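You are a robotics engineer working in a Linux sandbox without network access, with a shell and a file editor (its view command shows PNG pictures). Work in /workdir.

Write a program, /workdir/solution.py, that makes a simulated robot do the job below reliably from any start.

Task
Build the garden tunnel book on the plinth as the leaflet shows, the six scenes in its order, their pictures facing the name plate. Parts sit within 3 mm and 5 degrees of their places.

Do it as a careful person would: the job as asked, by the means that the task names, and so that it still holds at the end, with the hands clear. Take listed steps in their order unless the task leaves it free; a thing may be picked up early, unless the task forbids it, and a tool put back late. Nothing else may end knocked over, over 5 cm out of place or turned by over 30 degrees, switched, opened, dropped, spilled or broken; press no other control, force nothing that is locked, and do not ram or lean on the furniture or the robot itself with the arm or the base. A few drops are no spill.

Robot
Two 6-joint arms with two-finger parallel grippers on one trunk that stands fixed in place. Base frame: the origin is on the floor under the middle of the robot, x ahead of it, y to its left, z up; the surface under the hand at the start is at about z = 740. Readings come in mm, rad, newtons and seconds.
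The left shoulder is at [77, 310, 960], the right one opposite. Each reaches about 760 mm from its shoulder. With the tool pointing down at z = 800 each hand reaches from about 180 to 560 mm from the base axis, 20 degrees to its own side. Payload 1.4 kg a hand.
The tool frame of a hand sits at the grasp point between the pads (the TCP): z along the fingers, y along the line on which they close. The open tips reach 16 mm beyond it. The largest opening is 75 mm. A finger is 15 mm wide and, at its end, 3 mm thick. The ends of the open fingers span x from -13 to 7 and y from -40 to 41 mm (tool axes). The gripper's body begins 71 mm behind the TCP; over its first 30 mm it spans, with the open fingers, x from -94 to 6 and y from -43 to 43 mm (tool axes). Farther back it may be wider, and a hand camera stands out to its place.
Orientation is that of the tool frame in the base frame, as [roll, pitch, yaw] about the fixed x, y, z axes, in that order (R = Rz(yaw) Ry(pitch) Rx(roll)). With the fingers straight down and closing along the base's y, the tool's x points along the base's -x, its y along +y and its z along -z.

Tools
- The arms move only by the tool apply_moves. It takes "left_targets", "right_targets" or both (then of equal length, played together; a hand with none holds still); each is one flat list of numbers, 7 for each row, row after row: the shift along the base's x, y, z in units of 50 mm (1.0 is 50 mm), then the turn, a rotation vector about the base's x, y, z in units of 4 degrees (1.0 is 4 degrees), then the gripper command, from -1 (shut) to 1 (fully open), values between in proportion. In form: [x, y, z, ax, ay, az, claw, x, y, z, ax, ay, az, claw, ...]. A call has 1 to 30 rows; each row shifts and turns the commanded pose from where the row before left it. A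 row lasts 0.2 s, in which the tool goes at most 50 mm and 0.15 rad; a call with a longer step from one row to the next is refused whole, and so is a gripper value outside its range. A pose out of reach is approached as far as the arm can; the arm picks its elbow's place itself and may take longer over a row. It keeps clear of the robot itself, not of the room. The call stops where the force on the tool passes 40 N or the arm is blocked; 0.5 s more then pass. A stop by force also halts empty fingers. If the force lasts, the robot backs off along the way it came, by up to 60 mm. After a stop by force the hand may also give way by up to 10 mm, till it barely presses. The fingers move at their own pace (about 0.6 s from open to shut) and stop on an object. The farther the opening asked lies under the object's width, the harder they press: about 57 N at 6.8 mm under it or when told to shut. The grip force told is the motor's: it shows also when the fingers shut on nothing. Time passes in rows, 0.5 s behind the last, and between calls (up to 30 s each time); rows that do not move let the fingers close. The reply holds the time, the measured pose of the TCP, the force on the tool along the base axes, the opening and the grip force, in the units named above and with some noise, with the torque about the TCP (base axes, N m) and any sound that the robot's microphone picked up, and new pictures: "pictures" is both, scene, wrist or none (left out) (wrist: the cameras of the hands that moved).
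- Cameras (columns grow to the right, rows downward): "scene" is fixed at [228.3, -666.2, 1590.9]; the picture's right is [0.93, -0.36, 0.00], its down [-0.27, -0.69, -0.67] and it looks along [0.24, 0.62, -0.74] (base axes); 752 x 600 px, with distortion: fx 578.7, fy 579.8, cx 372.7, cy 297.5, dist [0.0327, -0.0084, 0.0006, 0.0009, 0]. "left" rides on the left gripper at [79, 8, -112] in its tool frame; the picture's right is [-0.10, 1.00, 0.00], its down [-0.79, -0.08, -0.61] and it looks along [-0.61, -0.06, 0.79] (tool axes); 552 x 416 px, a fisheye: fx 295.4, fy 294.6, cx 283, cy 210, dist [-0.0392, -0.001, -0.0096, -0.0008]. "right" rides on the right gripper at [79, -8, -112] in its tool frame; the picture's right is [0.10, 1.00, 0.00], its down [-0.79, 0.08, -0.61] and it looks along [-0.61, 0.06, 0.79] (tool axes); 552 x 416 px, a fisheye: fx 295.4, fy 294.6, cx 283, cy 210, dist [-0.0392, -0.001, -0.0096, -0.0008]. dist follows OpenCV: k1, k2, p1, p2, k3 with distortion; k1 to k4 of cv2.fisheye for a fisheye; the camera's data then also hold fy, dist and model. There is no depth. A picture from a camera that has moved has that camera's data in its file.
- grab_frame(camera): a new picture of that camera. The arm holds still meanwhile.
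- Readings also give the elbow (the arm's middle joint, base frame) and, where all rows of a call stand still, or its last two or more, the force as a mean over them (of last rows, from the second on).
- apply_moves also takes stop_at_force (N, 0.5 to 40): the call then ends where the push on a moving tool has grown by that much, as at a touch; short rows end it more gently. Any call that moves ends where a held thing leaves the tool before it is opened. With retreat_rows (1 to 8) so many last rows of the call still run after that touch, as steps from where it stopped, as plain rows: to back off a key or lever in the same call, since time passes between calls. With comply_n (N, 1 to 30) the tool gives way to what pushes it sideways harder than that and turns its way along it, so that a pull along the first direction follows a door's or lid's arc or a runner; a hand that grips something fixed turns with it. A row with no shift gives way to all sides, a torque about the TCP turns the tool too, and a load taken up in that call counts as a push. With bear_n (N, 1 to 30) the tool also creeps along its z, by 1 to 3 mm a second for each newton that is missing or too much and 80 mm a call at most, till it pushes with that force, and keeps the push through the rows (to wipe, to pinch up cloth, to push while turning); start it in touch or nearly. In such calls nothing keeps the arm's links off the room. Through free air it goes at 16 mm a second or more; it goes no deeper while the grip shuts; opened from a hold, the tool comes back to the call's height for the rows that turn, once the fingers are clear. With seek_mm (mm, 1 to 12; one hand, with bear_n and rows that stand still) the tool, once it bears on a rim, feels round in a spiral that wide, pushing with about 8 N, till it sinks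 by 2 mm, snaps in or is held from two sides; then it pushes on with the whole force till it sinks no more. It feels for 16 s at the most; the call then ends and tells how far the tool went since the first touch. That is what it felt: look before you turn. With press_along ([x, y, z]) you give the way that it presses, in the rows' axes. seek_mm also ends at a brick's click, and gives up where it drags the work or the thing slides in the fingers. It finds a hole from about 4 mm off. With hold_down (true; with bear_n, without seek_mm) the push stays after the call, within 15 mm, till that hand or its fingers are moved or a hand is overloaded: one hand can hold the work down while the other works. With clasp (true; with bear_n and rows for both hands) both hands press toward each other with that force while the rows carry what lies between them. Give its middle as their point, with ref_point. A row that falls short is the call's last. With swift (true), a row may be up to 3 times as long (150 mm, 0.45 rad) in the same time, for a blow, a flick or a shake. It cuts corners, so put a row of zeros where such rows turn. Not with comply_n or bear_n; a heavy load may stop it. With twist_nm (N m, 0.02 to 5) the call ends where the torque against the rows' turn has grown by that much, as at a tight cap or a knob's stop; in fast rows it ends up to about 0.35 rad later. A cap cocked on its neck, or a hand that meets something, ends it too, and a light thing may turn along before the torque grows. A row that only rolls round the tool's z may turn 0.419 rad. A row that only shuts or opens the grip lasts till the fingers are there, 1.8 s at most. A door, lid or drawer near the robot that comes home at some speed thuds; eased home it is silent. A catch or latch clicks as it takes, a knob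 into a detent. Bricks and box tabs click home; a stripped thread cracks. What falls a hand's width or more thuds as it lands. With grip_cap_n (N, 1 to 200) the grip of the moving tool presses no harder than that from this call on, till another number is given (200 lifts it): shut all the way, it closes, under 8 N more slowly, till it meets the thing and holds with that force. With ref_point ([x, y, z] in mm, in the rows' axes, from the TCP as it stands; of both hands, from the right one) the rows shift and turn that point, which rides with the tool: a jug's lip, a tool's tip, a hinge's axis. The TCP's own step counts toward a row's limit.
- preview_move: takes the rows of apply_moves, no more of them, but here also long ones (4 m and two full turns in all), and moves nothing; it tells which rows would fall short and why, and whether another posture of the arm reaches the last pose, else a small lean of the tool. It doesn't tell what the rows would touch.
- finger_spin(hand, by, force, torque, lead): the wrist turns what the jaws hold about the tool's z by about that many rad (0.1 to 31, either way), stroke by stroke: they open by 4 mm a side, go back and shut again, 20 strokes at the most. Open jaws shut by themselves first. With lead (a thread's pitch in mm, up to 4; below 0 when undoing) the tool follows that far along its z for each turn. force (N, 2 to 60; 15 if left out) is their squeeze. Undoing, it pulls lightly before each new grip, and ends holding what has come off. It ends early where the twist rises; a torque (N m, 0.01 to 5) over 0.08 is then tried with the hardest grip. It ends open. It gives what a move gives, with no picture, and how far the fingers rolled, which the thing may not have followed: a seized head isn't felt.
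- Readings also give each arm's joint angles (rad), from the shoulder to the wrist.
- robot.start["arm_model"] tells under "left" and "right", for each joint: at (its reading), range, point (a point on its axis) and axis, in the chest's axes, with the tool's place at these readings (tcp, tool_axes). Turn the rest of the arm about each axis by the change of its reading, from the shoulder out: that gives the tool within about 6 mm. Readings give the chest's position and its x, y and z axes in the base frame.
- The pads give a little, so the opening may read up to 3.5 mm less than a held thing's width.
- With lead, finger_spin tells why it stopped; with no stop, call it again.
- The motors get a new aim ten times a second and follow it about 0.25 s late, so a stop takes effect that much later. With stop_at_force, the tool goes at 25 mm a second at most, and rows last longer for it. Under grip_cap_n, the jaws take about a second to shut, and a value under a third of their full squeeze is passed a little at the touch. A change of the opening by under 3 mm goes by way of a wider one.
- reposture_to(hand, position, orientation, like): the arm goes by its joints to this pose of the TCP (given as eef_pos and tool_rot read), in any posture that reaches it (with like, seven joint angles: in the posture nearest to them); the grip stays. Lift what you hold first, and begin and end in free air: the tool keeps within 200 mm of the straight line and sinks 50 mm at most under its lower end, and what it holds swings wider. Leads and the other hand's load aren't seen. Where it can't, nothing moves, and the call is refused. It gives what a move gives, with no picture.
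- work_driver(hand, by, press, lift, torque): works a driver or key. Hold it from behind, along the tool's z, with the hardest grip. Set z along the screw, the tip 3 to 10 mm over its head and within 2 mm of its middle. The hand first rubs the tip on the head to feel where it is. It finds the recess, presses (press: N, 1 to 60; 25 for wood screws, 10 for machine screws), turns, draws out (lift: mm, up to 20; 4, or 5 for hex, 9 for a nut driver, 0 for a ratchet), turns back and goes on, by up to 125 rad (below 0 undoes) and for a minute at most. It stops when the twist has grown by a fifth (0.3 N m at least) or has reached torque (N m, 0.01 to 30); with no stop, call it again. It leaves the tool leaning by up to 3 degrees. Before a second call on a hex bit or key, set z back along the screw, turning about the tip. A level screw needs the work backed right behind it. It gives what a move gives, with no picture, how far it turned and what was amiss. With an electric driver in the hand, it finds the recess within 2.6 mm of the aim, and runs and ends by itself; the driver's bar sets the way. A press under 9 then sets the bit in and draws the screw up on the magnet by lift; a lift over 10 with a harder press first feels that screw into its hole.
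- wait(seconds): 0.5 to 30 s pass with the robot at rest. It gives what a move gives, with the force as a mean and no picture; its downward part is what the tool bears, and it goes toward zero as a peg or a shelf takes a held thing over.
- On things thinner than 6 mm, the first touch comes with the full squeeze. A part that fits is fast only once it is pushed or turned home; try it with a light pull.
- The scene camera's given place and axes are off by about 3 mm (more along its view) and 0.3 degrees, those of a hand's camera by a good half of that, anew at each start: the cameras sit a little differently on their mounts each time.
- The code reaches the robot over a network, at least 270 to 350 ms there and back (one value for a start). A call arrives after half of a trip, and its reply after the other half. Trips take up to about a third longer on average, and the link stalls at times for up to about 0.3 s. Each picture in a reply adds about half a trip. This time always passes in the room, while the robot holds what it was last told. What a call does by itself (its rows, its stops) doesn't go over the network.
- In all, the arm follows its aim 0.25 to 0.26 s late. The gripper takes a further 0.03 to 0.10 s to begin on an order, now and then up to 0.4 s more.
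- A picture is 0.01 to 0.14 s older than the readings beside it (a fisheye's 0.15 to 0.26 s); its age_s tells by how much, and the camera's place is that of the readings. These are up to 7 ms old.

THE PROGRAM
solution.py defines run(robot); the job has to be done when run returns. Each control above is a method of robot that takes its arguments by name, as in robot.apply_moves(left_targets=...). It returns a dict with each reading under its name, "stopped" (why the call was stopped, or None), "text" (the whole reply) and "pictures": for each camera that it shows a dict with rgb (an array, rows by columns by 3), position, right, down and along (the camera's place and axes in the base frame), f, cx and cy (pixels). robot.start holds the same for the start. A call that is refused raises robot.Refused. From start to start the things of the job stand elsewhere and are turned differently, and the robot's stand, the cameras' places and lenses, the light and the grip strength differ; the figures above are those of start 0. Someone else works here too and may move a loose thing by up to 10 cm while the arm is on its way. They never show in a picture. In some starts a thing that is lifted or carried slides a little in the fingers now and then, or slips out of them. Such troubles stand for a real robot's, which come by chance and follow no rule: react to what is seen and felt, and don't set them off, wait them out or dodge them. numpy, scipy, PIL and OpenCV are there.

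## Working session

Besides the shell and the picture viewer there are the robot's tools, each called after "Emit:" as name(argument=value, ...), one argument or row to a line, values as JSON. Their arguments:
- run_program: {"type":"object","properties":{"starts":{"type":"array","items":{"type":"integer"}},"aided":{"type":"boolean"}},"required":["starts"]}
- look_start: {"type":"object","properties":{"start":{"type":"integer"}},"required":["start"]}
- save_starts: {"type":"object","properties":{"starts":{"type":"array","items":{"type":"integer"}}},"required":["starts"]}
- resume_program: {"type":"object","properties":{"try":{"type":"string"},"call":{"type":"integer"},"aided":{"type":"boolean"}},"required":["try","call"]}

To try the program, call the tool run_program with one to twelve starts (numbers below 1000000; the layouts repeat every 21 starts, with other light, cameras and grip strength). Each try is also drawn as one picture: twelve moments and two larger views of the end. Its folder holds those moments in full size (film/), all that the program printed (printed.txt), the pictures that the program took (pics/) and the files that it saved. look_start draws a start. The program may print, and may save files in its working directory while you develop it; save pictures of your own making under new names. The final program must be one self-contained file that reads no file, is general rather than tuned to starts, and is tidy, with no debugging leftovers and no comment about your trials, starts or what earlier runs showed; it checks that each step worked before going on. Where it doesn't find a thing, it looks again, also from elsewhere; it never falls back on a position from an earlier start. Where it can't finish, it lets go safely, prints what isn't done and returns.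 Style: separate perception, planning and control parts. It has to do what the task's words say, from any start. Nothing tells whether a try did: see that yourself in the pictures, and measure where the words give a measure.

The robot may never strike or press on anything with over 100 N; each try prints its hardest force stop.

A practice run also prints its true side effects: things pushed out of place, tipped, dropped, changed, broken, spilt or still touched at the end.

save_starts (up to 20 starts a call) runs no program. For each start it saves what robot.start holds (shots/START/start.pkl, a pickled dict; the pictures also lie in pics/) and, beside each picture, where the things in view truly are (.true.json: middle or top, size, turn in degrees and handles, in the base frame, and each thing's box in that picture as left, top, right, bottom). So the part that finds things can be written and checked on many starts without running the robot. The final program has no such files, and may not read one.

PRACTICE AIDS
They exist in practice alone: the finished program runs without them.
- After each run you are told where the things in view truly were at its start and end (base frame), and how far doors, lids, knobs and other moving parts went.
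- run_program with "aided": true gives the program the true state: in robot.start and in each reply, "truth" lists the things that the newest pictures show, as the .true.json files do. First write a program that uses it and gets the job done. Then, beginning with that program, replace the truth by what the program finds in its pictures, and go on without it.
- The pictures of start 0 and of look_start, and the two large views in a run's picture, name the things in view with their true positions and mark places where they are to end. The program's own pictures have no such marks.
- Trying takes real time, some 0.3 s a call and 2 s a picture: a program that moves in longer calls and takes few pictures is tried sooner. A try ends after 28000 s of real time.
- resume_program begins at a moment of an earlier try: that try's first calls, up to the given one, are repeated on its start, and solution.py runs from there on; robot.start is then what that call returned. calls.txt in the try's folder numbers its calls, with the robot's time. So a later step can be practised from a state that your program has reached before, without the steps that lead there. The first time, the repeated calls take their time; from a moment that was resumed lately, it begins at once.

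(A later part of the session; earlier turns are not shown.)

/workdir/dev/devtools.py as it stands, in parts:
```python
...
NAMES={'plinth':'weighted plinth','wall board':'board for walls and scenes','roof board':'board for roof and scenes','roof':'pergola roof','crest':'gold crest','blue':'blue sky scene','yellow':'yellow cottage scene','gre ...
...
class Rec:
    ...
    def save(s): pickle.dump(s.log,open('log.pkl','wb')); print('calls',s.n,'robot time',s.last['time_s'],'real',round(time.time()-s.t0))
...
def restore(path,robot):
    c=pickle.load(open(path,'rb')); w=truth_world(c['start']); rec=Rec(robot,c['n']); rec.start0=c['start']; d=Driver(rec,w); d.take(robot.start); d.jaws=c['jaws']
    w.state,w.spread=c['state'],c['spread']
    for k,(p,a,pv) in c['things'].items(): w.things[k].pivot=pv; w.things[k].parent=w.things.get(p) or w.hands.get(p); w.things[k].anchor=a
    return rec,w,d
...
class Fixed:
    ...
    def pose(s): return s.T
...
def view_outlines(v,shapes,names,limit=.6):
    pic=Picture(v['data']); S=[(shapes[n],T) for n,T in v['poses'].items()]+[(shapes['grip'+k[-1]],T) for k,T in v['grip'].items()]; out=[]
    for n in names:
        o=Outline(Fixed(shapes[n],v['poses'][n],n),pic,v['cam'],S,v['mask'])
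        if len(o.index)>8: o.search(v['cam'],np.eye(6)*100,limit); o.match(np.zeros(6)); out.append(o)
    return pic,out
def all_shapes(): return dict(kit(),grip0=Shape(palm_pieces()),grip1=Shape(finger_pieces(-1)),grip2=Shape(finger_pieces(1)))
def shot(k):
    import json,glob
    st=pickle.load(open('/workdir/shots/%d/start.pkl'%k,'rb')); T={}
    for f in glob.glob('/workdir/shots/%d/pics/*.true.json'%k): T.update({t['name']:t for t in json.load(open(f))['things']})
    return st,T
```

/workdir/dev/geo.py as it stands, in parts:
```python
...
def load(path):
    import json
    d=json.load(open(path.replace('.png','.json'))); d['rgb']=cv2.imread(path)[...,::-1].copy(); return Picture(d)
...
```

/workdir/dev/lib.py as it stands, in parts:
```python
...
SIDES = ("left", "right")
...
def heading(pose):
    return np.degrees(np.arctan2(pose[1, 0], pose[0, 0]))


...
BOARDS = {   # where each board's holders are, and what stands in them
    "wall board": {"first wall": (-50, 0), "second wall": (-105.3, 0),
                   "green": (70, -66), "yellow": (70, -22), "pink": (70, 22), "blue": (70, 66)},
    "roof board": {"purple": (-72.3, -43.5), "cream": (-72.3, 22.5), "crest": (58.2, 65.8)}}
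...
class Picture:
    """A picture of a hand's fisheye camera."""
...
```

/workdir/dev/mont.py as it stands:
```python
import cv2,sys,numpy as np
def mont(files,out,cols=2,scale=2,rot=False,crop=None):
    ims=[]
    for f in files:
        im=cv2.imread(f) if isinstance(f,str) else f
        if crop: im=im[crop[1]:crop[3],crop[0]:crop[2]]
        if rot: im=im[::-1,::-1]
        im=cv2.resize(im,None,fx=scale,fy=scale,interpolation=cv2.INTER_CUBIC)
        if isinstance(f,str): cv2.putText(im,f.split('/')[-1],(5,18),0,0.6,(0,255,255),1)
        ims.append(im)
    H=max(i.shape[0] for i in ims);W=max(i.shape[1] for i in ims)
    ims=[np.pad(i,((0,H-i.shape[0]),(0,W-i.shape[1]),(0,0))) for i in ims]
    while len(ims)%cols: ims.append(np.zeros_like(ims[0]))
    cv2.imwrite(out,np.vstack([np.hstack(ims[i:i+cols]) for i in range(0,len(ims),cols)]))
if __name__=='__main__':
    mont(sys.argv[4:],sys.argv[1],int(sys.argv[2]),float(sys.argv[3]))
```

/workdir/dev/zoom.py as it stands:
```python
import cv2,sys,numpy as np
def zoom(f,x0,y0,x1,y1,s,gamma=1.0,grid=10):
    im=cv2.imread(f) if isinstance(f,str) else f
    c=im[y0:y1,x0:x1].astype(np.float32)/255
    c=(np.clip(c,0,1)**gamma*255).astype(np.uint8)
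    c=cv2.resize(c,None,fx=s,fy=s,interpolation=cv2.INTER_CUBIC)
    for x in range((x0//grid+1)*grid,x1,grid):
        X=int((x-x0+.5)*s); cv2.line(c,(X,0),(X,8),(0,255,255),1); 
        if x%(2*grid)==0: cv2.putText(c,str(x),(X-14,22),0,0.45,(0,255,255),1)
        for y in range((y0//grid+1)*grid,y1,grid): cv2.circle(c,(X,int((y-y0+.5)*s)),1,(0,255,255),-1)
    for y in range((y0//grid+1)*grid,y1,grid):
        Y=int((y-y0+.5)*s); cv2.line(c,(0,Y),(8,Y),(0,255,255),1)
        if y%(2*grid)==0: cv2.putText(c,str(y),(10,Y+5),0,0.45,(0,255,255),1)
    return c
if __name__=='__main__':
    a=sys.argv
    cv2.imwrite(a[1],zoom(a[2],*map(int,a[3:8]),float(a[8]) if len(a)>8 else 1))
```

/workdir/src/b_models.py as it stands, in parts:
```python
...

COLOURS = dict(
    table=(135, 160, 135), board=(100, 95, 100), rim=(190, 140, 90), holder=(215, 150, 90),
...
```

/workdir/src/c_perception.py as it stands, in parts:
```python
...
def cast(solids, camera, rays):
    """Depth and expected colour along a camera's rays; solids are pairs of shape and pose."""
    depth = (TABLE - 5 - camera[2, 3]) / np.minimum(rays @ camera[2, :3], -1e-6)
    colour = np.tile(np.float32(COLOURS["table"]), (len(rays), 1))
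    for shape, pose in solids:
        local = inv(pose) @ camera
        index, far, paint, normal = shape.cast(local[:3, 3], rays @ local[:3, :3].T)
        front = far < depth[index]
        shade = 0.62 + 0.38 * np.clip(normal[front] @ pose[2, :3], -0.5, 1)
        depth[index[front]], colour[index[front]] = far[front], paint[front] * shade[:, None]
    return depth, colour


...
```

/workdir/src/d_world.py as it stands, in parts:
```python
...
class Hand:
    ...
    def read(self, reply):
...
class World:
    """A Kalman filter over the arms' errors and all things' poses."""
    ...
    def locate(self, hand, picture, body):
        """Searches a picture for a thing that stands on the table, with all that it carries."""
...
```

```bash
cd /workdir; cat dev/devtools.py dev/D.py dev/build.py dev/t9.py dev/cfg.py; cat dev/tab.py; python dev/tab.py; ls runs
```

```text
import pickle, time, sys
np.set_printoptions(precision=2,suppress=True,linewidth=200)
def tpose(t,dz):
    return shift(*t['centre'])@turn(z=t['yaw'])@shift(z=-dz)
NAMES={'plinth':'weighted plinth','wall board':'board for walls and scenes','roof board':'board for roof and scenes','roof':'pergola roof','crest':'gold crest','blue':'blue sky scene','yellow':'yellow cottage scene','green':'green fence scene','purple':'purple vine scene','pink':'pink blossom scene','cream':'cream arch scene'}
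def truth_world(start,truth=None):
    w=World(start); T={t['name']:t for t in truth or start['truth']}
    for n in ('plinth',*BOARDS): w.things[n].put(None,shift(*T[NAMES[n]]['centre'][:2],TABLE)@turn(z=T[NAMES[n]]['yaw']),(.5,.5,.1,.05,.05,.5))
    w.things['roof'].put(None,tpose(T[NAMES['roof']],11),(2,2,3,5,5,1))
    return w
def draw(pic,outl,s=3,crop=False):
    im=cv2.resize(np.clip(pic.rgb[...,::-1],0,255).astype(np.uint8),None,fx=s,fy=s,interpolation=cv2.INTER_CUBIC); A=[]
    for o in outl:
        P=o.pixels+o.normals*o.expected[:,None]; A.append(P)
        for p,h in zip(P,o.hits): cv2.circle(im,(int((p[0]+.5)*s*8-4),int((p[1]+.5)*s*8-4)),7,(0,255,0) if h else (0,0,255),-1,cv2.LINE_AA,3)
    if crop and A:
        A=np.concatenate(A); a=np.maximum((A.min(0)-12)*s,0).astype(int); b=((A.max(0)+12)*s).astype(int); im=im[a[1]:b[1],a[0]:b[0]]
    return im
def rectify(pic,cam,T,xs,zs,res=8,plane='xz',off=0):
    u,v=np.meshgrid(np.arange(xs[0],xs[1],1/res),np.arange(zs[1],zs[0],-1/res)); o=0*u+off
    P=np.stack({'xz':[u,o,v],'xy':[u,v,o],'yz':[o,u,v]}[plane],-1); uv=pic.project(apply(inv(cam)@T,P)).astype(np.float32)
    im=cv2.remap(np.clip(pic.rgb[...,::-1],0,255).astype(np.uint8),uv[...,0],uv[...,1],cv2.INTER_CUBIC)
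    for x in range(int(np.ceil(xs[0]/10))*10,int(xs[1])+1,10):
        X=int((x-xs[0])*res); cv2.putText(im,str(x),(X-10,12),0,.4,(0,255,255),1)
        for z in range(int(np.ceil(zs[0]/10))*10,int(zs[1])+1,10):
            Z=int((zs[1]-z)*res); cv2.circle(im,(X,Z),1,(0,255,255),-1); cv2.putText(im,str(z),(0,Z+4),0,.4,(0,255,255),1)
    return im
def render(w,pic,cam):
    h,ww=pic.rgb.shape[:2]; uv=np.stack(np.meshgrid(np.arange(ww),np.arange(h)),-1).reshape(-1,2); S=w.solids()
    return np.concatenate([cast(S,cam,pic.rays(uv[i:i+20000]))[1] for i in range(0,len(uv),20000)]).reshape(h,ww,3)[...,::-1].astype(np.uint8)
class Rec:
    """robot wrapper that logs all calls"""
    def __init__(s,robot,n=0): s.r=robot; s.start=robot.start; s.Refused=robot.Refused; s.log=[('start',robot.start)]; s.last=robot.start; s.tag=''; s.n=n; s.truth=robot.start.get('truth'); s.t0=time.time()
    def __getattr__(s,k):
        def f(**kw):
            r=getattr(s.r,k)(**kw); s.n+=1
            if 'left_opening' in r: s.last=r
            s.log.append((s.tag,dict(s.last,pictures=r.get('pictures'),truth=r.get('truth'),call=k,kw=kw,n=s.n)))
            return r
        return f
    def save(s): pickle.dump(s.log,open('log.pkl','wb')); print('calls',s.n,'robot time',s.last['time_s'],'real',round(time.time()-s.t0))
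def state(d,H):
    r=d.reply; s=H.side
    return 'pos %s F %s T %s op %s gf %s stop %s %s'%(H.pose()[:3,3],r[s+'_ft_force'],r[s+'_wrist_torque'],r[s+'_opening'],r[s+'_gripper_force'],r['stopped'],[l for l in r['text'].split('\n') if ':' not in l or 'sound' in l.lower() or 'reach' in l])
def scores(o): return ' '.join('%s %d/%.2f'%(b.name,len(v.index),v.score) for b,v in o.items())
def lookpose(target,yaw,pitch,dist,roll=0,el=25):
    R=turn(z=yaw)@turn(y=-pitch)@turn(x=roll)@DOWN
    ray=apply(R,[-np.sin(np.radians(el)),0,np.cos(np.radians(el))])
    return frame(R[:3,:3],np.array(target)-dist*ray-apply(R,[79,0,-112]))
def room(H,T): return H.arm.solve(H.reading_for(T))[1]
def checkpoint(name,rec,w,d):
    pickle.dump(dict(n=rec.n,state=w.state,spread=w.spread,jaws=d.jaws,things={k:(getattr(b.parent,'name',getattr(b.parent,'side',None)),b.anchor,b.pivot) for k,b in w.things.items()},start=rec.start0 if 'start0' in rec.__dict__ else rec.start),open(name+'.ck','wb')); print('checkpoint',name,'call',rec.n)
def restore(path,robot):
    c=pickle.load(open(path,'rb')); w=truth_world(c['start']); rec=Rec(robot,c['n']); rec.start0=c['start']; d=Driver(rec,w); d.take(robot.start); d.jaws=c['jaws']
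    w.state,w.spread=c['state'],c['spread']
    for k,(p,a,pv) in c['things'].items(): w.things[k].pivot=pv; w.things[k].parent=w.things.get(p) or w.hands.get(p); w.things[k].anchor=a
    return rec,w,d
def hold(w,H,b,doubt=(1,.5,1,.5,1,.5)):
    b.put(H,inv(H.pose())@b.pose(),doubt)
def replay(run,skip=(),upto=None):
    L=pickle.load(open(run+'/log.pkl','rb')); w=truth_world(L[0][1]); V=[]
    for i,(tag,r) in enumerate(L[:upto]):
        if 'left_opening' in r: last=r
        for h in SIDES:
            if h in (r.get('pictures') or {}):
                for H in w.hands.values(): H.read(last)
                H=w.hands[h]; pic=Picture(r['pictures'][h]); o=w.observe(H,pic,w.placed())
                V.append(dict(i=i,tag=tag,side=h,pic=pic,cam=H.camera.pose(),tool=H.pose(),op=H.opening,mask=w.mask(H,pic),poses={b.name:b.pose() for b in w.placed()},sc={b.name:(len(v.index),v.score) for b,v in o.items()}))
    return w,V
import inspect
def defaults(fn): return {k:float(v.default) for k,v in inspect.signature(fn).parameters.items() if v.default is not inspect._empty}
class Fixed:
    def __init__(s,shape,T,name=''): s.shape,s.T,s.name=shape,T,name
    def pose(s): return s.T
def refine(fn,names,free,w,V,par=None,iters=4,sd=(.5,.5,.5,.4,.4,.4),arg=lambda n:(),limit=(2.5,1.6,1,.7,.6,.6),prior=.03):
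    par=dict(defaults(fn),**(par or {})); shapes={n:b.shape for n,b in w.things.items()}; X={}
    for it in range(iters):
        H=np.eye(len(free))*prior; g=np.zeros(len(free)); sc=[]; dP={}; out=[]
        for n in names:
            sh=shapes[n]=Shape(fn(*arg(n),**par)); tg=np.array(sh.tags)
            def pts(p):
                Vx=[np.array(v,float) for _,v in fn(*arg(n),**p)]
                return np.array([Vx[ip][a]*(1-t)+Vx[ip][b]*t for ip,a,b,t in sh.tags])
            p0=pts(par); dP[n]=np.stack([(pts(dict(par,**{k:par[k]+.01}))-p0)/.01 for k in free],-1)
        for iv,v in enumerate(V):
            solids=[(shapes.get(n) or v['shapes'][n],T) for n,T in v['poses'].items()]
            for n in names:
                if n not in v['poses'] or np.linalg.norm(v['poses'][n][:3,3]-v['cam'][:3,3])>380: continue
                x=X.get((iv,n),np.zeros(6)); M=shift(*shapes[n].middle)
                b=Fixed(shapes[n],v['poses'][n]@M@step(x)@inv(M),n); S=[(sh,b.T if T is v['poses'][n] else T) for sh,T in solids]
                o=Outline(b,v['pic'],v['cam'],S,v['mask'])
                if len(o.index)<20: continue
                o.search(v['cam'],np.eye(6)*100,limit[it]); dx=np.zeros(6); Pi=np.diag(1/np.square(sd))
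                for k in range(4):
                    A,p=o.match(dx); dx=np.linalg.solve(A+Pi,p-Pi@x)
                X[iv,n]=x+dx; sc.append((o.score,len(o.index))); out.append((v,o))
                if o.score<.25: continue
                r=o.found-o.slopes@dx; wt=o.good*o.share/(1+(r/o.width)**2)**2/(2*o.width)**2
                Jd=np.einsum('nc,nck->nk',o.slopes[:,:3],dP[n][o.index]); Jc=o.slopes; Hc=np.linalg.inv((Jc.T*wt)@Jc+Pi); C=(Jc.T*wt)@Jd
                H+=(Jd.T*wt)@Jd-C.T@Hc@C; g+=(Jd.T*wt)@r
        d=np.linalg.solve(H,g)
        for k,x in zip(free,d): par[k]+=x
        sc=np.array(sc)
    print(fn.__name__,'score %.3f'%(sc[:,0]@sc[:,1]/sc[:,1].sum()),', '.join('%s=%.2f(%.2f)'%(k,par[k],s) for k,s in zip(free,np.sqrt(np.diag(np.linalg.inv(H))))))
    return par,out
def showfit(out,path,n=6,cols=3,s=4):
    from mont import mont
    out=sorted(out,key=lambda x:-x[1].share.sum())[:2*n:2]
    mont([draw(v['pic'],[o],s,True) for v,o in out],path,cols,1)
def view_outlines(v,shapes,names,limit=.6):
    pic=Picture(v['data']); S=[(shapes[n],T) for n,T in v['poses'].items()]+[(shapes['grip'+k[-1]],T) for k,T in v['grip'].items()]; out=[]
    for n in names:
        o=Outline(Fixed(shapes[n],v['poses'][n],n),pic,v['cam'],S,v['mask'])
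        if len(o.index)>8: o.search(v['cam'],np.eye(6)*100,limit); o.match(np.zeros(6)); out.append(o)
    return pic,out
def all_shapes(): return dict(kit(),grip0=Shape(palm_pieces()),grip1=Shape(finger_pieces(-1)),grip2=Shape(finger_pieces(1)))
def shot(k):
    import json,glob
    st=pickle.load(open('/workdir/shots/%d/start.pkl'%k,'rb')); T={}
    for f in glob.glob('/workdir/shots/%d/pics/*.true.json'%k): T.update({t['name']:t for t in json.load(open(f))['things']})
    return st,T
exec(open('/workdir/dev/lib.py').read()); exec(open('/workdir/dev/devtools.py').read())
from mont import mont
from zoom import zoom
"""build.py [experiment.py]: concatenates src into dev/lib.py and solution.py"""
import sys,glob,re
src=''.join(open(f).read() for f in sorted(glob.glob('/workdir/src/[a-z]_*.py')))
open('/workdir/dev/lib.py','w').write(src)
if len(sys.argv)>1:
    if sys.argv[1]=='final': out=''.join(l for l in src.splitlines(True) if not l.rstrip().endswith('# DEV'))
    else: out=src+'\n\n'+'\n\n'.join(open(f).read() for f in sys.argv[1:])
    open('/workdir/solution.py','w').write(out)
from D import *
import json,glob
for k in range(int(sys.argv[1]),int(sys.argv[2])):
    st=pickle.load(open('/workdir/shots/%d/start.pkl'%k,'rb')); T={}
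    for f in glob.glob('/workdir/shots/%d/pics/*.true.json'%k):
        j=json.load(open(f)); T.update({t['name']:t for t in (j if isinstance(j,list) else j['things'])})
    w=World(st)
    for side in SIDES:
        H=w.hands[side]; pic=Picture(st['pictures'][side]); line='%d %s '%(k,side[0])
        for n in (*BOARDS,'plinth','roof'):
            sv=w.save(); t=time.time(); ok=w.locate(H,pic,w.things[n]); m,P,sc,cnt=w.last; t0=T[NAMES[n]]
            dy=(heading(P)-t0['yaw']+180)%360-180
            if n not in BOARDS: dy=(dy+90)%180-90
            line+='| %s %s m%.2f s%.2f n%4d d%4.0f y%4.0f %.1fs '%(n[:6],'OK' if ok else '--',m,sc or 0,cnt or 0,np.linalg.norm(P[:2,3]-t0['centre'][:2]),dy,time.time()-t)
            if side=='left' and n!='wall board': w.restore(sv)
        print(line)
RESUME='/workdir/runs/010_start10/green.ck'; FIRST=5; LAST=10
import json,pickle
for s in range(40):
    T={}
    for c in ('scene','left','right'):
        d=json.load(open(f'shots/{s}/pics/000_{c}.true.json'))
        for t in d['things']: T.setdefault(t['name'],t)
    st=pickle.load(open(f'shots/{s}/start.pkl','rb'))
    f=lambda n:(f"{T[n]['centre']} {T[n]['yaw']:5.0f} t{T[n]['tilt']}" if n in T else 'none')
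    p=st['pictures']
    print(s,'P',f('weighted plinth'),'R',f('pergola roof'),'BL',f('board for walls and scenes'),'BR',f('board for roof and scenes'),'cam',p['scene']['position'].round(),p['scene']['f'],p['scene']['model'],p['left']['f'],p['left']['model'],p['left']['rgb'].shape, st['chest position'])
0 P [371.0, -4.0, 753.0]   120 t0 R [468.0, -382.0, 760.0]   116 t8 BL [535.0, 278.0, 751.0]   -90 t0 BR [542.0, -274.0, 750.0]   -77 t0 cam [ 228. -666. 1591.] 578.7 radial 295.4 fisheye (416, 552, 3) [0.0, -0.0, 959.9]
1 P [354.0, 89.0, 753.0]  -104 t0 R [457.0, -283.0, 760.0]  -147 t0 BL [539.0, 388.0, 751.0]   -92 t0 BR [533.0, -168.0, 750.0]   -92 t0 cam [  -6. -475. 1631.] 548.3 radial 295.4 fisheye (416, 552, 3) [-0.1, -0.1, 959.9]
2 P [589.0, -8.0, 753.0]   -92 t0 R [371.0, -25.0, 751.0]    37 t0 BL [530.0, 230.0, 751.0]   -90 t0 BR [530.0, -320.0, 750.0]   -90 t0 cam [ 251. -722. 1580.] 711.9 radial 295.4 fisheye (416, 552, 3) [-0.0, 0.1, 960.0]
3 P [546.0, -30.0, 753.0]    95 t0 R [512.0, -375.0, 760.0]    83 t0 BL [528.0, 264.0, 751.0]   -95 t0 BR [530.0, -270.0, 750.0]   -90 t0 cam [-2.000e+00  1.020e+02  2.154e+03] 800.4 radial 295.4 fisheye (416, 552, 3) [0.0, 0.1, 960.3]
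4 P [455.0, 12.0, 753.0]   131 t0 R [462.0, -389.0, 760.0]  -146 t0 BL [542.0, 274.0, 751.0]   -94 t0 BR [536.0, -273.0, 750.0]   -82 t0 cam [ 227. -532. 1697.] 571.1 radial 295.4 fisheye (416, 552, 3) [-0.0, -0.0, 959.9]
5 P [456.0, 110.0, 753.0]  -162 t0 R [433.0, -275.0, 758.0]    35 t5 BL [529.0, 359.0, 751.0]   -94 t0 BR [555.0, -181.0, 750.0]   -88 t0 cam [ 202. -634. 1594.] 541.9 radial 295.4 fisheye (416, 552, 3) [0.1, 0.0, 959.9]
6 P [493.0, 85.0, 753.0]    -9 t0 R [455.0, -338.0, 760.0]   -57 t0 BL [525.0, 326.0, 751.0]   -90 t0 BR [542.0, -206.0, 750.0]   -87 t0 cam [ -786. -1177.  2303.] 800.4 radial 295.4 fisheye (416, 552, 3) [0.0, -0.1, 960.0]
7 P [371.0, 36.0, 753.0]    -5 t0 R [515.0, -296.0, 760.0]    66 t0 BL [524.0, 297.0, 751.0]   -90 t0 BR [535.0, -205.0, 750.0]   -79 t0 cam [ 150.  -92. 1828.] 581.3 radial 295.4 fisheye (416, 552, 3) [-0.2, 0.0, 959.9]
8 P [430.0, 38.0, 753.0]     7 t0 R [432.0, -308.0, 757.0]  -104 t5 BL [530.0, 316.0, 751.0]  -105 t0 BR [559.0, -213.0, 750.0]   -92 t0 cam [ -219. -1675.  2190.] 800.4 radial 295.4 fisheye (416, 552, 3) [0.2, -0.0, 959.9]
9 P [414.0, 75.0, 753.0]   -31 t0 R [505.0, -369.0, 759.0]  -102 t6 BL [545.0, 323.0, 751.0]   -94 t0 BR [531.0, -216.0, 750.0]   -75 t0 cam [ 132.  548. 1662.] 585.1 radial 295.4 fisheye (416, 552, 3) [-0.1, 0.1, 960.1]
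10 P [428.0, 11.0, 753.0]   -93 t0 R [393.0, -217.0, 756.0]   -84 t5 BL [537.0, 279.0, 751.0]   -89 t0 BR [530.0, -270.0, 750.0]   -90 t0 cam [  24.   -8. 1494.] 287.3 radial 295.4 fisheye (416, 552, 3) [0.1, 0.2, 959.9]
11 P [513.0, 73.0, 753.0]    79 t0 R [431.0, -133.0, 757.0]    91 t5 BL [537.0, 318.0, 751.0]   -91 t0 BR [550.0, -214.0, 750.0]   -97 t0 cam [ 255.  190. 1852.] 782.7 radial 295.4 fisheye (416, 552, 3) [0.0, 0.0, 959.8]
12 P [487.0, 52.0, 753.0]    15 t0 R [428.0, -313.0, 757.0]   179 t5 BL [543.0, 325.0, 751.0]   -91 t0 BR [551.0, -232.0, 750.0]   -85 t0 cam [ 136.   38. 1822.] 552.0 radial 295.4 fisheye (416, 552, 3) [0.1, -0.1, 959.9]
13 P [354.0, 28.0, 753.0]   129 t0 R [468.0, -357.0, 760.0]  -150 t0 BL [522.0, 337.0, 751.0]   -96 t0 BR [539.0, -234.0, 750.0]   -83 t0 cam [ 124.  485. 1689.] 744.0 radial 295.4 fisheye (416, 552, 3) [0.2, -0.0, 960.0]
14 P [497.0, 103.0, 753.0]    43 t0 R [495.0, -281.0, 760.0]   112 t0 BL [524.0, 380.0, 751.0]   -89 t0 BR [532.0, -170.0, 750.0]   -84 t0 cam [ -335. -1456.  1223.] 800.4 radial 295.4 fisheye (416, 552, 3) [-0.0, 0.0, 960.1]
15 P [350.0, 97.0, 753.0]   113 t0 R [471.0, -263.0, 760.0]  -168 t0 BL [527.0, 387.0, 751.0]  -104 t0 BR [552.0, -167.0, 750.0]   -84 t0 cam [ 232.  105. 1854.] 543.8 radial 295.4 fisheye (416, 552, 3) [0.1, -0.0, 959.9]
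16 P [387.0, -35.0, 753.0]   120 t0 R [418.0, -384.0, 758.0]  -148 t5 BL [533.0, 219.0, 751.0]   -93 t0 BR [537.0, -308.0, 750.0]   -92 t0 cam [ 105. -564. 1640.] 522.3 radial 295.4 fisheye (416, 552, 3) [-0.0, 0.1, 960.0]
17 P [427.0, -78.0, 753.0]   155 t0 R [421.0, -357.0, 757.0]   -83 t6 BL [534.0, 234.0, 751.0]  -110 t0 BR [539.0, -322.0, 750.0]   -86 t0 cam [  77.  382. 1706.] 573.6 radial 295.4 fisheye (416, 552, 3) [-0.0, -0.1, 960.0]
18 P [491.0, -69.0, 753.0]    10 t0 R [471.0, -445.0, 760.0]   140 t0 BL [545.0, 232.0, 751.0]   -98 t0 BR [558.0, -316.0, 750.0]   -89 t0 cam [ 266. -851. 1426.] 587.5 radial 295.4 fisheye (416, 552, 3) [0.1, 0.0, 959.8]
19 P [425.0, 47.0, 753.0]    93 t0 R [450.0, -340.0, 760.0]  -104 t0 BL [534.0, 338.0, 751.0]   -88 t0 BR [539.0, -236.0, 750.0]   -93 t0 cam [-231. -814. 2227.] 800.4 radial 295.4 fisheye (416, 552, 3) [0.0, 0.0, 960.0]
20 P [334.0, -34.0, 753.0]   -81 t0 R [398.0, -228.0, 757.0]    68 t4 BL [537.0, 208.0, 751.0]   -95 t0 BR [541.0, -305.0, 750.0]   -88 t0 cam [   8.  -10. 1789.] 800.4 radial 295.4 fisheye (416, 552, 3) [0.1, -0.0, 960.0]
21 P [371.0, -4.0, 753.0]   120 t0 R [468.0, -382.0, 760.0]   116 t8 BL [535.0, 278.0, 751.0]   -90 t0 BR [542.0, -274.0, 750.0]   -77 t0 cam [  46. -527. 1637.] 792.3 radial 295.4 fisheye (416, 552, 3) [0.1, 0.1, 960.1]
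22 P [354.0, 89.0, 753.0]  -104 t0 R [457.0, -283.0, 760.0]  -147 t0 BL [539.0, 388.0, 751.0]   -92 t0 BR [533.0, -168.0, 750.0]   -92 t0 cam [ 186.  620. 1648.] 694.0 radial 295.4 fisheye (416, 552, 3) [-0.1, 0.1, 960.0]
23 P [589.0, -8.0, 753.0]   -92 t0 R [371.0, -25.0, 751.0]    37 t0 BL [530.0, 230.0, 751.0]   -90 t0 BR [530.0, -320.0, 750.0]   -90 t0 cam [ -83. -708. 1918.] 782.3 radial 295.4 fisheye (416, 552, 3) [-0.0, -0.0, 960.1]
24 P [546.0, -31.0, 753.0]    95 t0 R [512.0, -375.0, 760.0]    83 t0 BL [528.0, 264.0, 751.0]   -95 t0 BR [530.0, -270.0, 750.0]   -90 t0 cam [ 267. -769. 1504.] 620.4 radial 295.4 fisheye (416, 552, 3) [-0.1, -0.1, 959.9]
25 P [455.0, 12.0, 753.0]   131 t0 R [462.0, -389.0, 760.0]  -146 t0 BL [542.0, 274.0, 751.0]   -94 t0 BR [536.0, -273.0, 750.0]   -82 t0 cam [ -76. -947. 2249.] 800.4 radial 295.4 fisheye (416, 552, 3) [0.0, -0.0, 959.8]
26 P [456.0, 110.0, 753.0]  -162 t0 R [433.0, -275.0, 758.0]    35 t5 BL [530.0, 359.0, 751.0]   -94 t0 BR [555.0, -181.0, 750.0]   -88 t0 cam [ 247.  300. 1810.] 672.0 radial 295.4 fisheye (416, 552, 3) [-0.1, 0.1, 960.0]
27 P [493.0, 85.0, 753.0]    -9 t0 R [455.0, -338.0, 760.0]   -57 t0 BL [525.0, 326.0, 751.0]   -90 t0 BR [542.0, -206.0, 750.0]   -87 t0 cam [ 119.  543. 1651.] 572.5 radial 295.4 fisheye (416, 552, 3) [-0.1, 0.0, 960.1]
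28 P [371.0, 36.0, 753.0]    -5 t0 R [515.0, -296.0, 760.0]    66 t0 BL [524.0, 297.0, 751.0]   -90 t0 BR [535.0, -205.0, 750.0]   -79 t0 cam [ 133. -208. 1798.] 692.7 radial 295.4 fisheye (416, 552, 3) [-0.2, 0.1, 960.0]
29 P [430.0, 38.0, 753.0]     7 t0 R [432.0, -308.0, 757.0]  -104 t5 BL [530.0, 316.0, 751.0]  -105 t0 BR [559.0, -213.0, 750.0]   -92 t0 cam [-418. -858. 2053.] 800.4 radial 295.4 fisheye (416, 552, 3) [0.2, -0.1, 960.1]
30 P [414.0, 76.0, 753.0]   -31 t0 R [506.0, -369.0, 759.0]  -102 t6 BL [544.0, 323.0, 751.0]   -94 t0 BR [531.0, -216.0, 750.0]   -75 t0 cam [-519. -916. 1995.] 800.4 radial 295.4 fisheye (416, 552, 3) [0.0, 0.1, 959.9]
31 P [428.0, 11.0, 753.0]   -93 t0 R [393.0, -217.0, 756.0]   -84 t5 BL [537.0, 279.0, 751.0]   -89 t0 BR [530.0, -270.0, 750.0]   -90 t0 cam [  60. -422. 1705.] 512.6 radial 295.4 fisheye (416, 552, 3) [-0.0, 0.0, 960.0]
32 P [513.0, 73.0, 753.0]    80 t0 R [431.0, -133.0, 757.0]    91 t5 BL [537.0, 318.0, 751.0]   -91 t0 BR [550.0, -214.0, 750.0]   -97 t0 cam [ 146.  -74. 1828.] 601.3 radial 295.4 fisheye (416, 552, 3) [0.0, -0.2, 959.9]
33 P [487.0, 52.0, 753.0]    15 t0 R [428.0, -313.0, 757.0]   179 t5 BL [543.0, 325.0, 751.0]   -91 t0 BR [551.0, -232.0, 750.0]   -85 t0 cam [ 118. -606. 1585.] 530.9 radial 295.4 fisheye (416, 552, 3) [-0.0, -0.1, 959.9]
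34 P [354.0, 28.0, 753.0]   129 t0 R [468.0, -357.0, 760.0]  -150 t0 BL [522.0, 337.0, 751.0]   -96 t0 BR [539.0, -234.0, 750.0]   -83 t0 cam [  57. -421. 1693.] 504.0 radial 295.4 fisheye (416, 552, 3) [0.1, -0.2, 960.1]
35 P [497.0, 103.0, 753.0]    43 t0 R [495.0, -281.0, 760.0]   112 t0 BL [524.0, 380.0, 751.0]   -89 t0 BR [532.0, -170.0, 750.0]   -84 t0 cam [ 118. -454. 1677.] 692.2 radial 295.4 fisheye (416, 552, 3) [0.0, -0.1, 959.9]
36 P [350.0, 97.0, 753.0]   113 t0 R [471.0, -263.0, 760.0]  -168 t0 BL [527.0, 387.0, 751.0]  -104 t0 BR [552.0, -167.0, 750.0]   -84 t0 cam [ 117. -161. 1805.] 505.1 radial 295.4 fisheye (416, 552, 3) [0.1, 0.2, 960.1]
37 P [387.0, -35.0, 753.0]   120 t0 R [418.0, -384.0, 758.0]  -148 t5 BL [533.0, 219.0, 751.0]   -93 t0 BR [537.0, -308.0, 750.0]   -92 t0 cam [  -7. -882. 1802.] 800.4 radial 295.4 fisheye (416, 552, 3) [-0.1, 0.1, 959.9]
38 P [427.0, -78.0, 753.0]   155 t0 R [421.0, -357.0, 757.0]   -83 t6 BL [534.0, 234.0, 751.0]  -110 t0 BR [539.0, -322.0, 750.0]   -86 t0 cam [  95.  425. 1656.] 563.3 radial 295.4 fisheye (416, 552, 3) [-0.2, 0.0, 959.9]
39 P [491.0, -69.0, 753.0]    10 t0 R [471.0, -445.0, 760.0]   140 t0 BL [545.0, 232.0, 751.0]   -98 t0 BR [558.0, -316.0, 750.0]   -89 t0 cam [  12.  352. 1676.] 671.2 radial 295.4 fisheye (416, 552, 3) [0.0, 0.1, 960.1]
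002_start1
004_start10
005_start7
006_start10
007_start10
008_start10
009_start10
010_start10
011_start10
```

```bash
cd /workdir; cat dev/t6.py; cat dev/t7.py; cat dev/t11.py
```

```text
from D import *
import os,io,contextlib
VV=[]
for run in ('009_start10','010_start10','011_start10'):
    L=pickle.load(open('/workdir/runs/%s/log.pkl'%run,'rb'))
    class Fake:
        Refused=Exception; start=L[0][1]; i=0
        def __getattr__(s,k):
            def f(**kw):
                s.i+=1; assert L[s.i][1]['call']==k; return L[s.i][1]
            return f
    G={}; exec(open('/workdir/runs/%s/solution.py'%run).read(),G); ob=G['World'].observe
    def observe(w,H,pic,bodies):
        o=ob(w,H,pic,bodies)
        VV.append(dict(tag=L[fk.i][0],side=H.side,data=L[fk.i][1]['pictures'][H.side],cam=H.camera.pose(),tool=H.pose(),mask=w.mask(H,pic),poses={b.name:b.pose() for b in w.placed()},held={b.name:b.parent.side for b in w.placed() if hasattr(b.parent,'side')},sc={b.name:(len(v.index),v.score) for b,v in o.items()},
          grip={'%s%d'%(h.side,k):b.pose() for h in w.hands.values() for k,b in enumerate([h]+h.fingers)}))
        return o
    G['World'].observe=observe; fk=Fake(); os.makedirs('/tmp/x',exist_ok=True); os.chdir('/tmp/x')
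    try:
        with contextlib.redirect_stdout(io.StringIO()): G['run'](fk)
    except Exception as e: print(run,repr(e))
    print(len(VV))
pickle.dump(VV,open('/workdir/dev/views10.pkl','wb'))
from D import *
V=pickle.load(open('views10.pkl','rb')); ims=[]
for n in ('purple','pink','green','cream'):
    v=[v for v in V if v['tag']=='place_'+n and v['held'].get(n)!=v['side']][0]
    ims.append(rectify(Picture(v['data']),v['cam'],v['poses'][n],(-54,54),(-5,79),8,'xz',-1.1))
mont(ims,'v/a.png',2,1)
S=all_shapes()
def crest(a=15,c=1.5,zc=2,zs=18,b=23,zb=27,d=17.5,zd=41,H=46,t=2,tc=1.2):
    return [("gold",corners(both(a),both(t),(zc,zs))+corners(both(a-c),both(tc),(0,))),sheet("gold",[(k*x,z) for k in (-1,1) for x,z in ((a,zs),(b,zb),(d,zd))]+[(0,H)],t)]
class W: things={n:type('B',(),dict(shape=s)) for n,s in S.items()}
VV=[]
for v in V:
    if v['tag'] in('place_crest','pick_crest'):
        p=dict(v['poses'],**v['grip'])
        if 'crest' not in v['held'] and v['tag']=='place_crest': p['crest']=p['crest']@shift(z=-3)
        VV.append(dict(v,pic=Picture(v['data']),poses=p,shapes={k:S['grip'+k[-1]] for k in v['grip']}))
par,out=refine(crest,['crest'],['a','c','zs','b','zb','d','zd','H','t'],W,VV,iters=6,sd=(1,.5,1,.5,1,.5))
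mont([draw(v['pic'],[o],7,True)[::-1,::-1] for v,o in out],'v/b.png',5,1)
for n in SCENES:
    for v in V:
        if v['tag']=='pick_blue' and n!='purple' and n!='cream':
            pic=Picture(v['data']); P=apply(inv(v['cam'])@v['poses'][n],[[[x,1.1,z] for x in (-43,43) for z in (20,30,40,50,60)]]); T=apply(inv(v['cam']),[[[400,100,740],[420,60,740]]]); print(n,np.median(pic.sample(pic.project(P))[0],0),pic.sample(pic.project(T))[0]); break
from D import *
import collections
A=collections.defaultdict(list); names={tuple(np.float32(v)):k for k,v in COLOURS.items()}
def measure(pic,cam,solids,mask,src):
    uv=np.stack(np.meshgrid(np.arange(0,552,2),np.arange(0,416,2)),-1); rays=pic.rays(uv.reshape(-1,2))
    depth=(TABLE-camera_z(cam))/np.minimum(rays@cam[2,:3],-1e-6); lab=np.zeros(len(rays),int); keys=['table']
    P=cam[:3,3]+depth[:,None]*(rays@cam[:3,:3].T); lab[(np.abs(P[:,0]-430)>230)|(np.abs(P[:,1])>550)]=-1
    for shape,pose in solids:
        l=inv(pose)@cam; i,far,paint,n=shape.cast(l[:3,3],rays@l[:3,:3].T); f=far<depth[i]; up=(n@pose[2,:3])[f]; i=i[f]; depth[i]=far[f]; paint=paint[f]
        for c in np.unique(paint,axis=0):
            for nm,m in (('top',up>.9),('side',np.abs(up)<.2),('x',(up<=.9)&(np.abs(up)>=.2))):
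                k=names[tuple(c)]+' '+nm
                if k not in keys: keys.append(k)
                lab[i[m&(paint==c).all(1)]]=keys.index(k)
    lab=lab.reshape(uv.shape[:2]); ok=pic.shows(uv)&~mask[::2,::2]; rgb=pic.rgb[::2,::2]
    tb=np.median(rgb[ok&(lab==0)],0)
    for j,k in enumerate(keys):
        m=cv2.erode((ok&(lab==j)).astype(np.uint8),np.ones((2,2),np.uint8))>0
        if m.sum()>12 and not k.endswith(' x'): A[k,src].append(np.median(rgb[m],0)*COLOURS['table']/tb)
camera_z=lambda c:c[2,3]
for k in range(0,40):
    st,T=shot(k); w=truth_world(st,list(T.values()))
    for s in SIDES:
        H=w.hands[s]; pic=Picture(st['pictures'][s]); o=w.observe(H,pic,w.placed())
        if o and np.median([x.score for x in o.values()])>.6: measure(pic,H.camera.pose(),w.solids(),w.mask(H,pic),'start')
S=all_shapes(); S.update(wall1=S['first wall'],wall2=S['second wall'],lboard=S['wall board'],rboard=S['roof board'])
for v in pickle.load(open('views10.pkl','rb'))[::3]:
    measure(Picture(v['data']),v['cam'],[(S[n],T) for n,T in v['poses'].items()]+[(S['grip'+k[-1]],T) for k,T in v['grip'].items()],v['mask'],'run')
for k in sorted(A):
    a=np.array(A[k]); t=tone(a); print('%-14s %-5s %3d'%(*k,len(a)),np.median(a,0).round(),COLOURS[k[0].split()[0]],np.median(t,0),1.48*np.median(np.abs(t-np.median(t,0)),0))
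```

```bash
cd /workdir; cat > dev/t12.py <<'E'
from D import *
import collections
V=pickle.load(open('/workdir/dev/views10.pkl','rb'))[::2]
S=all_shapes(); S.update(wall1=S['first wall'],wall2=S['second wall'],lboard=S['wall board'],rboard=S['roof board'])
A=collections.defaultdict(list)
for v in V:
    pic,out=view_outlines(v,S,list(v['poses']))
    for o in out:
        n=o.body.name; st='held' if n in v['held'] else 'free'
        if np.linalg.norm(v['poses'][n][:3,3]-v['cam'][:3,3])<400: A[n,st].append((o.score,o.share.sum()))
for k in sorted(A):
    a=np.array(A[k]); print('%-8s %-5s n%3d score %.2f  good pts %.0f'%(*k,len(a),a[:,0]@a[:,1]/a[:,1].sum(),(a[:,0]*a[:,1]).mean()))
E
python dev/build.py; cd dev; python t12.py > /tmp/old.txt; cd ..
python - <<'E'
s=open('src/b_models.py').read()
a=s.index('COLOURS = dict('); b=s.index('WALLS =')
s=s[:a]+'''COLOURS = dict(   # of faces that look up, in a light in which the table has its colour
    table=(135, 160, 135), board=(100, 105, 98), rim=(186, 172, 112), holder=(178, 145, 90),
    wood=(102, 77, 51), brass=(250, 222, 86), slot=(25, 14, 7), wall=(235, 242, 205),
    groove=(80, 74, 54), roof=(85, 132, 85), ridge=(4, 12, 3), gold=(290, 236, 86),
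    blue=(180, 248, 264), yellow=(248, 210, 62), green=(136, 204, 110), purple=(164, 130, 194),
    pink=(304, 184, 202), cream=(340, 336, 262), fence=(300, 340, 260), card=(148, 146, 112),
    gripper=(30, 30, 26))
'''+s[b:]
open('src/b_models.py','w').write(s)
s=open('src/c_perception.py').read()
s=s.replace("shade = 0.62 + 0.38 * np.clip(normal[front] @ pose[2, :3], -0.5, 1)","shade = 0.5 + 0.5 * np.clip(normal[front] @ pose[2, :3], -0.3, 1)")
open('src/c_perception.py','w').write(s)
E
python dev/build.py; cd dev; python t12.py > /tmp/new.txt; paste /tmp/old.txt /tmp/new.txt; python t9.py 0 4
```

```text
blue     free  n 46 score 0.50  good pts 22	blue     free  n 33 score 0.58  good pts 29
blue     held  n  6 score 0.79  good pts 64	blue     held  n  6 score 0.76  good pts 62
cream    free  n 12 score 0.79  good pts 70	cream    free  n 12 score 0.78  good pts 74
cream    held  n  5 score 0.64  good pts 72	cream    held  n  5 score 0.43  good pts 47
crest    free  n  4 score 0.57  good pts 26	crest    free  n  4 score 0.57  good pts 28
crest    held  n  5 score 0.67  good pts 26	crest    held  n  5 score 0.61  good pts 27
green    free  n 54 score 0.58  good pts 60	green    free  n 54 score 0.63  good pts 61
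green    held  n  6 score 0.41  good pts 41	green    held  n  6 score 0.42  good pts 35
lboard   free  n 24 score 0.79  good pts 462	lboard   free  n 24 score 0.82  good pts 459
pink     free  n 43 score 0.72  good pts 75	pink     free  n 42 score 0.77  good pts 75
pink     held  n  5 score 0.75  good pts 156	pink     held  n  5 score 0.72  good pts 136
plinth   free  n 62 score 0.79  good pts 242	plinth   free  n 62 score 0.80  good pts 227
purple   free  n 33 score 0.70  good pts 48	purple   free  n 33 score 0.73  good pts 45
purple   held  n  5 score 0.78  good pts 103	purple   held  n  5 score 0.80  good pts 85
rboard   free  n 12 score 0.82  good pts 337	rboard   free  n 12 score 0.90  good pts 357
roof     free  n 31 score 0.83  good pts 342	roof     free  n 31 score 0.83  good pts 328
roof     held  n  5 score 0.82  good pts 318	roof     held  n  5 score 0.82  good pts 314
wall1    free  n 57 score 0.88  good pts 226	wall1    free  n 57 score 0.88  good pts 225
wall1    held  n  6 score 0.75  good pts 154	wall1    held  n  6 score 0.76  good pts 148
wall2    free  n 40 score 0.85  good pts 296	wall2    free  n 40 score 0.86  good pts 292
wall2    held  n  6 score 0.75  good pts 180	wall2    held  n  6 score 0.73  good pts 171
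yellow   free  n 40 score 0.63  good pts 56	yellow   free  n 40 score 0.67  good pts 60
yellow   held  n  6 score 0.65  good pts 64	yellow   held  n  6 score 0.73  good pts 76
0 l | wall b -- m0.04 s0.00 n   0 d  21 y   0 1.0s | roof b -- m0.03 s0.00 n   0 d  20 y   2 0.8s | plinth OK m0.60 s0.98 n 603 d  12 y   1 0.6s | roof -- m0.03 s0.00 n   0 d 555 y -71 0.5s 
0 r | wall b -- m0.00 s0.00 n   0 d 152 y-135 1.4s | roof b -- m0.01 s0.00 n   0 d 642 y  38 0.8s | plinth OK m0.51 s0.96 n 585 d  14 y   2 0.6s | roof OK m0.38 s0.75 n 554 d  10 y   2 0.6s 
1 l | wall b -- m0.01 s0.00 n   0 d 116 y  83 1.0s | roof b -- m0.05 s0.00 n   0 d 584 y -88 0.8s | plinth OK m0.62 s0.93 n 702 d  21 y   0 0.6s | roof OK m0.15 s0.78 n 135 d  23 y   2 0.5s 
1 r | wall b -- m0.08 s0.00 n   0 d1021 y -91 1.0s | roof b -- m0.10 s0.00 n   0 d 455 y  89 0.8s | plinth -- m0.61 s0.08 n 633 d 682 y  14 0.6s | roof OK m0.18 s0.83 n 255 d   2 y  -2 0.6s 
2 l | wall b -- m0.01 s0.00 n   0 d 588 y  90 1.4s | roof b -- m0.06 s0.00 n   0 d 106 y   3 0.8s | plinth OK m0.46 s0.76 n 243 d  32 y   8 0.7s | roof OK m0.53 s0.83 n 482 d  38 y   4 0.6s 
2 r | wall b -- m0.01 s0.00 n   0 d 322 y  90 1.2s | roof b -- m0.00 s0.00 n   0 d 550 y  -9 0.8s | plinth OK m0.52 s0.96 n 263 d  37 y  -3 0.6s | roof OK m0.69 s0.94 n 462 d  32 y  -4 0.6s 
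3 l | wall b -- m0.01 s0.00 n   0 d 316 y 152 1.0s | roof b -- m-0.00 s0.00 n   0 d 542 y-180 0.7s | plinth OK m0.58 s0.94 n 544 d  28 y   2 0.6s | roof -- m0.03 s0.00 n   0 d 360 y  43 0.5s 
3 r | wall b -- m0.09 s0.00 n   0 d  16 y  -4 1.4s | roof b -- m0.05 s0.00 n   0 d 522 y -12 0.8s | plinth OK m0.55 s0.85 n 478 d  14 y  -1 0.6s | roof OK m0.44 s0.84 n 411 d  11 y  -1 0.6s 
```

```bash
cd /workdir; cat > dev/t13.py <<'E'
from D import *
ims=[]
for run in sys.argv[1:]:
    L=pickle.load(open('/workdir/runs/%s/log.pkl'%run,'rb')); st=L[0][1]; _,T=shot(int(run.split('start')[1])); cnt=0
    for i,(tag,r) in enumerate(L[1:]):
        if 'left_opening' in r: last=r
        for side in SIDES:
            if side in (r.get('pictures') or {}) and cnt<8:
                cnt+=1; w=World(st)
                for H in w.hands.values(): H.read(last)
                H=w.hands[side]; pic=Picture(r['pictures'][side]); line='%s %d %s '%(run,i,side[0]); ims.append(r['pictures'][side]['rgb'][...,::-1])
                for n in (*BOARDS,'plinth','roof'):
                    sv=w.save(); t=time.time(); ok=w.locate(H,pic,w.things[n]); m,P,sc,c=w.last; t0=T[NAMES[n]]
                    dy=(heading(P)-t0['yaw']+180)%360-180
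                    if n not in BOARDS: dy=(dy+90)%180-90
                    line+='| %s %s m%.2f s%.2f n%4d d%4.0f y%4.0f %.1fs '%(n[:6],'OK' if ok else '--',m,sc or 0,c or 0,np.linalg.norm(P[:2,3]-t0['centre'][:2]),dy,time.time()-t)
                    w.restore(sv)
                print(line)
mont(ims,'v/a.png',4,1)
E
cd dev; python t13.py 009_start10 005_start7
```

```text
009_start10 1 l | wall b -- m0.03 s0.00 n   0 d 339 y  92 1.0s | roof b -- m0.00 s0.00 n   0 d 968 y 135 0.7s | plinth OK m0.21 s0.98 n 510 d  18 y   4 0.6s | roof -- m0.01 s0.00 n   0 d 897 y -51 0.4s 
009_start10 3 l | wall b OK m0.27 s0.80 n1136 d   8 y   4 1.3s | roof b OK m0.12 s0.61 n1082 d 556 y   5 0.9s | plinth OK m0.12 s1.00 n 254 d  22 y   4 0.5s | roof -- m0.03 s0.00 n   0 d 335 y -60 0.4s 
009_start10 5 l | wall b -- m0.02 s0.00 n   0 d 556 y   5 1.1s | roof b -- m0.04 s0.00 n   0 d  60 y-171 0.8s | plinth OK m0.35 s0.79 n 529 d   7 y   4 0.6s | roof OK m0.32 s0.87 n 505 d   9 y   4 0.5s 
009_start10 8 r | wall b -- m-0.02 s0.00 n   0 d 268 y -10 1.0s | roof b -- m-0.01 s0.00 n   0 d 360 y-105 0.7s | plinth OK m0.62 s0.94 n 543 d  17 y  -0 0.6s | roof OK m0.46 s0.69 n 561 d  11 y  -1 0.5s 
009_start10 10 r | wall b -- m0.08 s0.00 n   0 d 547 y 179 0.7s | roof b OK m0.31 s0.88 n1088 d   2 y  -0 0.9s | plinth OK m0.14 s1.00 n 170 d  14 y  -0 0.5s | roof OK m0.69 s0.76 n 871 d  14 y  -1 0.5s 
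009_start10 12 r | wall b -- m0.03 s0.00 n   0 d  64 y  86 1.0s | roof b -- m0.05 s0.00 n   0 d 530 y-180 0.7s | plinth OK m0.77 s0.97 n 529 d  11 y  -1 0.5s | roof -- m0.06 s0.00 n   0 d   4 y   3 0.4s 
009_start10 14 r | wall b -- m-0.02 s0.00 n   0 d 282 y -97 1.3s | roof b -- m0.00 s0.00 n   0 d 255 y -33 0.8s | plinth OK m0.45 s0.75 n 505 d  16 y  -1 0.5s | roof OK m0.29 s0.74 n 683 d   7 y  -1 0.6s 
009_start10 22 r | wall b -- m0.01 s0.00 n   0 d 551 y  -4 1.2s | roof b OK m0.12 s0.79 n 403 d  11 y  -0 0.8s | plinth OK m0.66 s0.88 n 526 d  79 y  38 0.6s | roof OK m0.16 s0.77 n 468 d   8 y  -1 0.5s 
005_start7 1 l | wall b -- m0.08 s0.00 n   0 d  17 y   3 1.3s | roof b OK m0.17 s0.96 n 561 d  13 y   1 0.9s | plinth OK m0.78 s0.92 n 663 d  12 y   1 0.6s | roof OK m0.15 s0.69 n 203 d   8 y   1 0.5s 
005_start7 3 l | wall b -- m0.02 s0.00 n   0 d   9 y   0 1.0s | roof b -- m0.02 s0.00 n   0 d 497 y 172 0.7s | plinth OK m0.46 s0.98 n 365 d   5 y   2 0.5s | roof OK m0.25 s0.88 n 360 d   6 y   2 0.5s 
005_start7 5 l | wall b -- m0.01 s0.00 n   0 d  64 y  90 1.0s | roof b -- m0.02 s0.00 n   0 d 465 y  79 0.7s | plinth OK m0.71 s0.97 n 651 d   7 y   2 0.6s | roof -- m0.21 s0.45 n 401 d  88 y -68 0.6s 
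005_start7 7 l | wall b -- m0.06 s0.00 n   0 d   9 y   3 1.0s | roof b -- m0.02 s0.00 n   0 d 525 y-101 0.8s | plinth OK m0.43 s0.94 n 496 d   2 y   2 0.5s | roof -- m0.03 s0.00 n   0 d 745 y -18 0.5s 
005_start7 9 l | wall b -- m0.10 s0.00 n   0 d   9 y   3 1.0s | roof b -- m0.04 s0.00 n   0 d 521 y-101 0.7s | plinth OK m0.51 s0.98 n 550 d   2 y   2 0.5s | roof -- m0.03 s0.00 n   0 d 775 y -18 0.5s 
005_start7 11 l | wall b OK m0.12 s0.98 n 654 d  13 y   0 1.7s | roof b -- m0.01 s0.00 n   0 d  84 y-110 0.9s | plinth OK m0.76 s1.00 n 535 d   5 y   1 0.6s | roof OK m0.30 s0.93 n 454 d   5 y   0 0.5s 
005_start7 13 l | wall b -- m-0.00 s0.00 n   0 d 295 y  54 1.8s | roof b -- m0.01 s0.00 n   0 d 731 y -47 1.1s | plinth OK m0.68 s0.97 n 364 d   6 y   1 0.5s | roof -- m0.03 s0.00 n   0 d 215 y  69 0.5s 
005_start7 15 l | wall b -- m0.00 s0.00 n   0 d 268 y 144 1.6s | roof b -- m0.01 s0.00 n   0 d 673 y 133 0.8s | plinth OK m0.73 s0.98 n 573 d   7 y   1 0.6s | roof -- m0.02 s0.00 n   0 d 725 y -12 0.5s 
```

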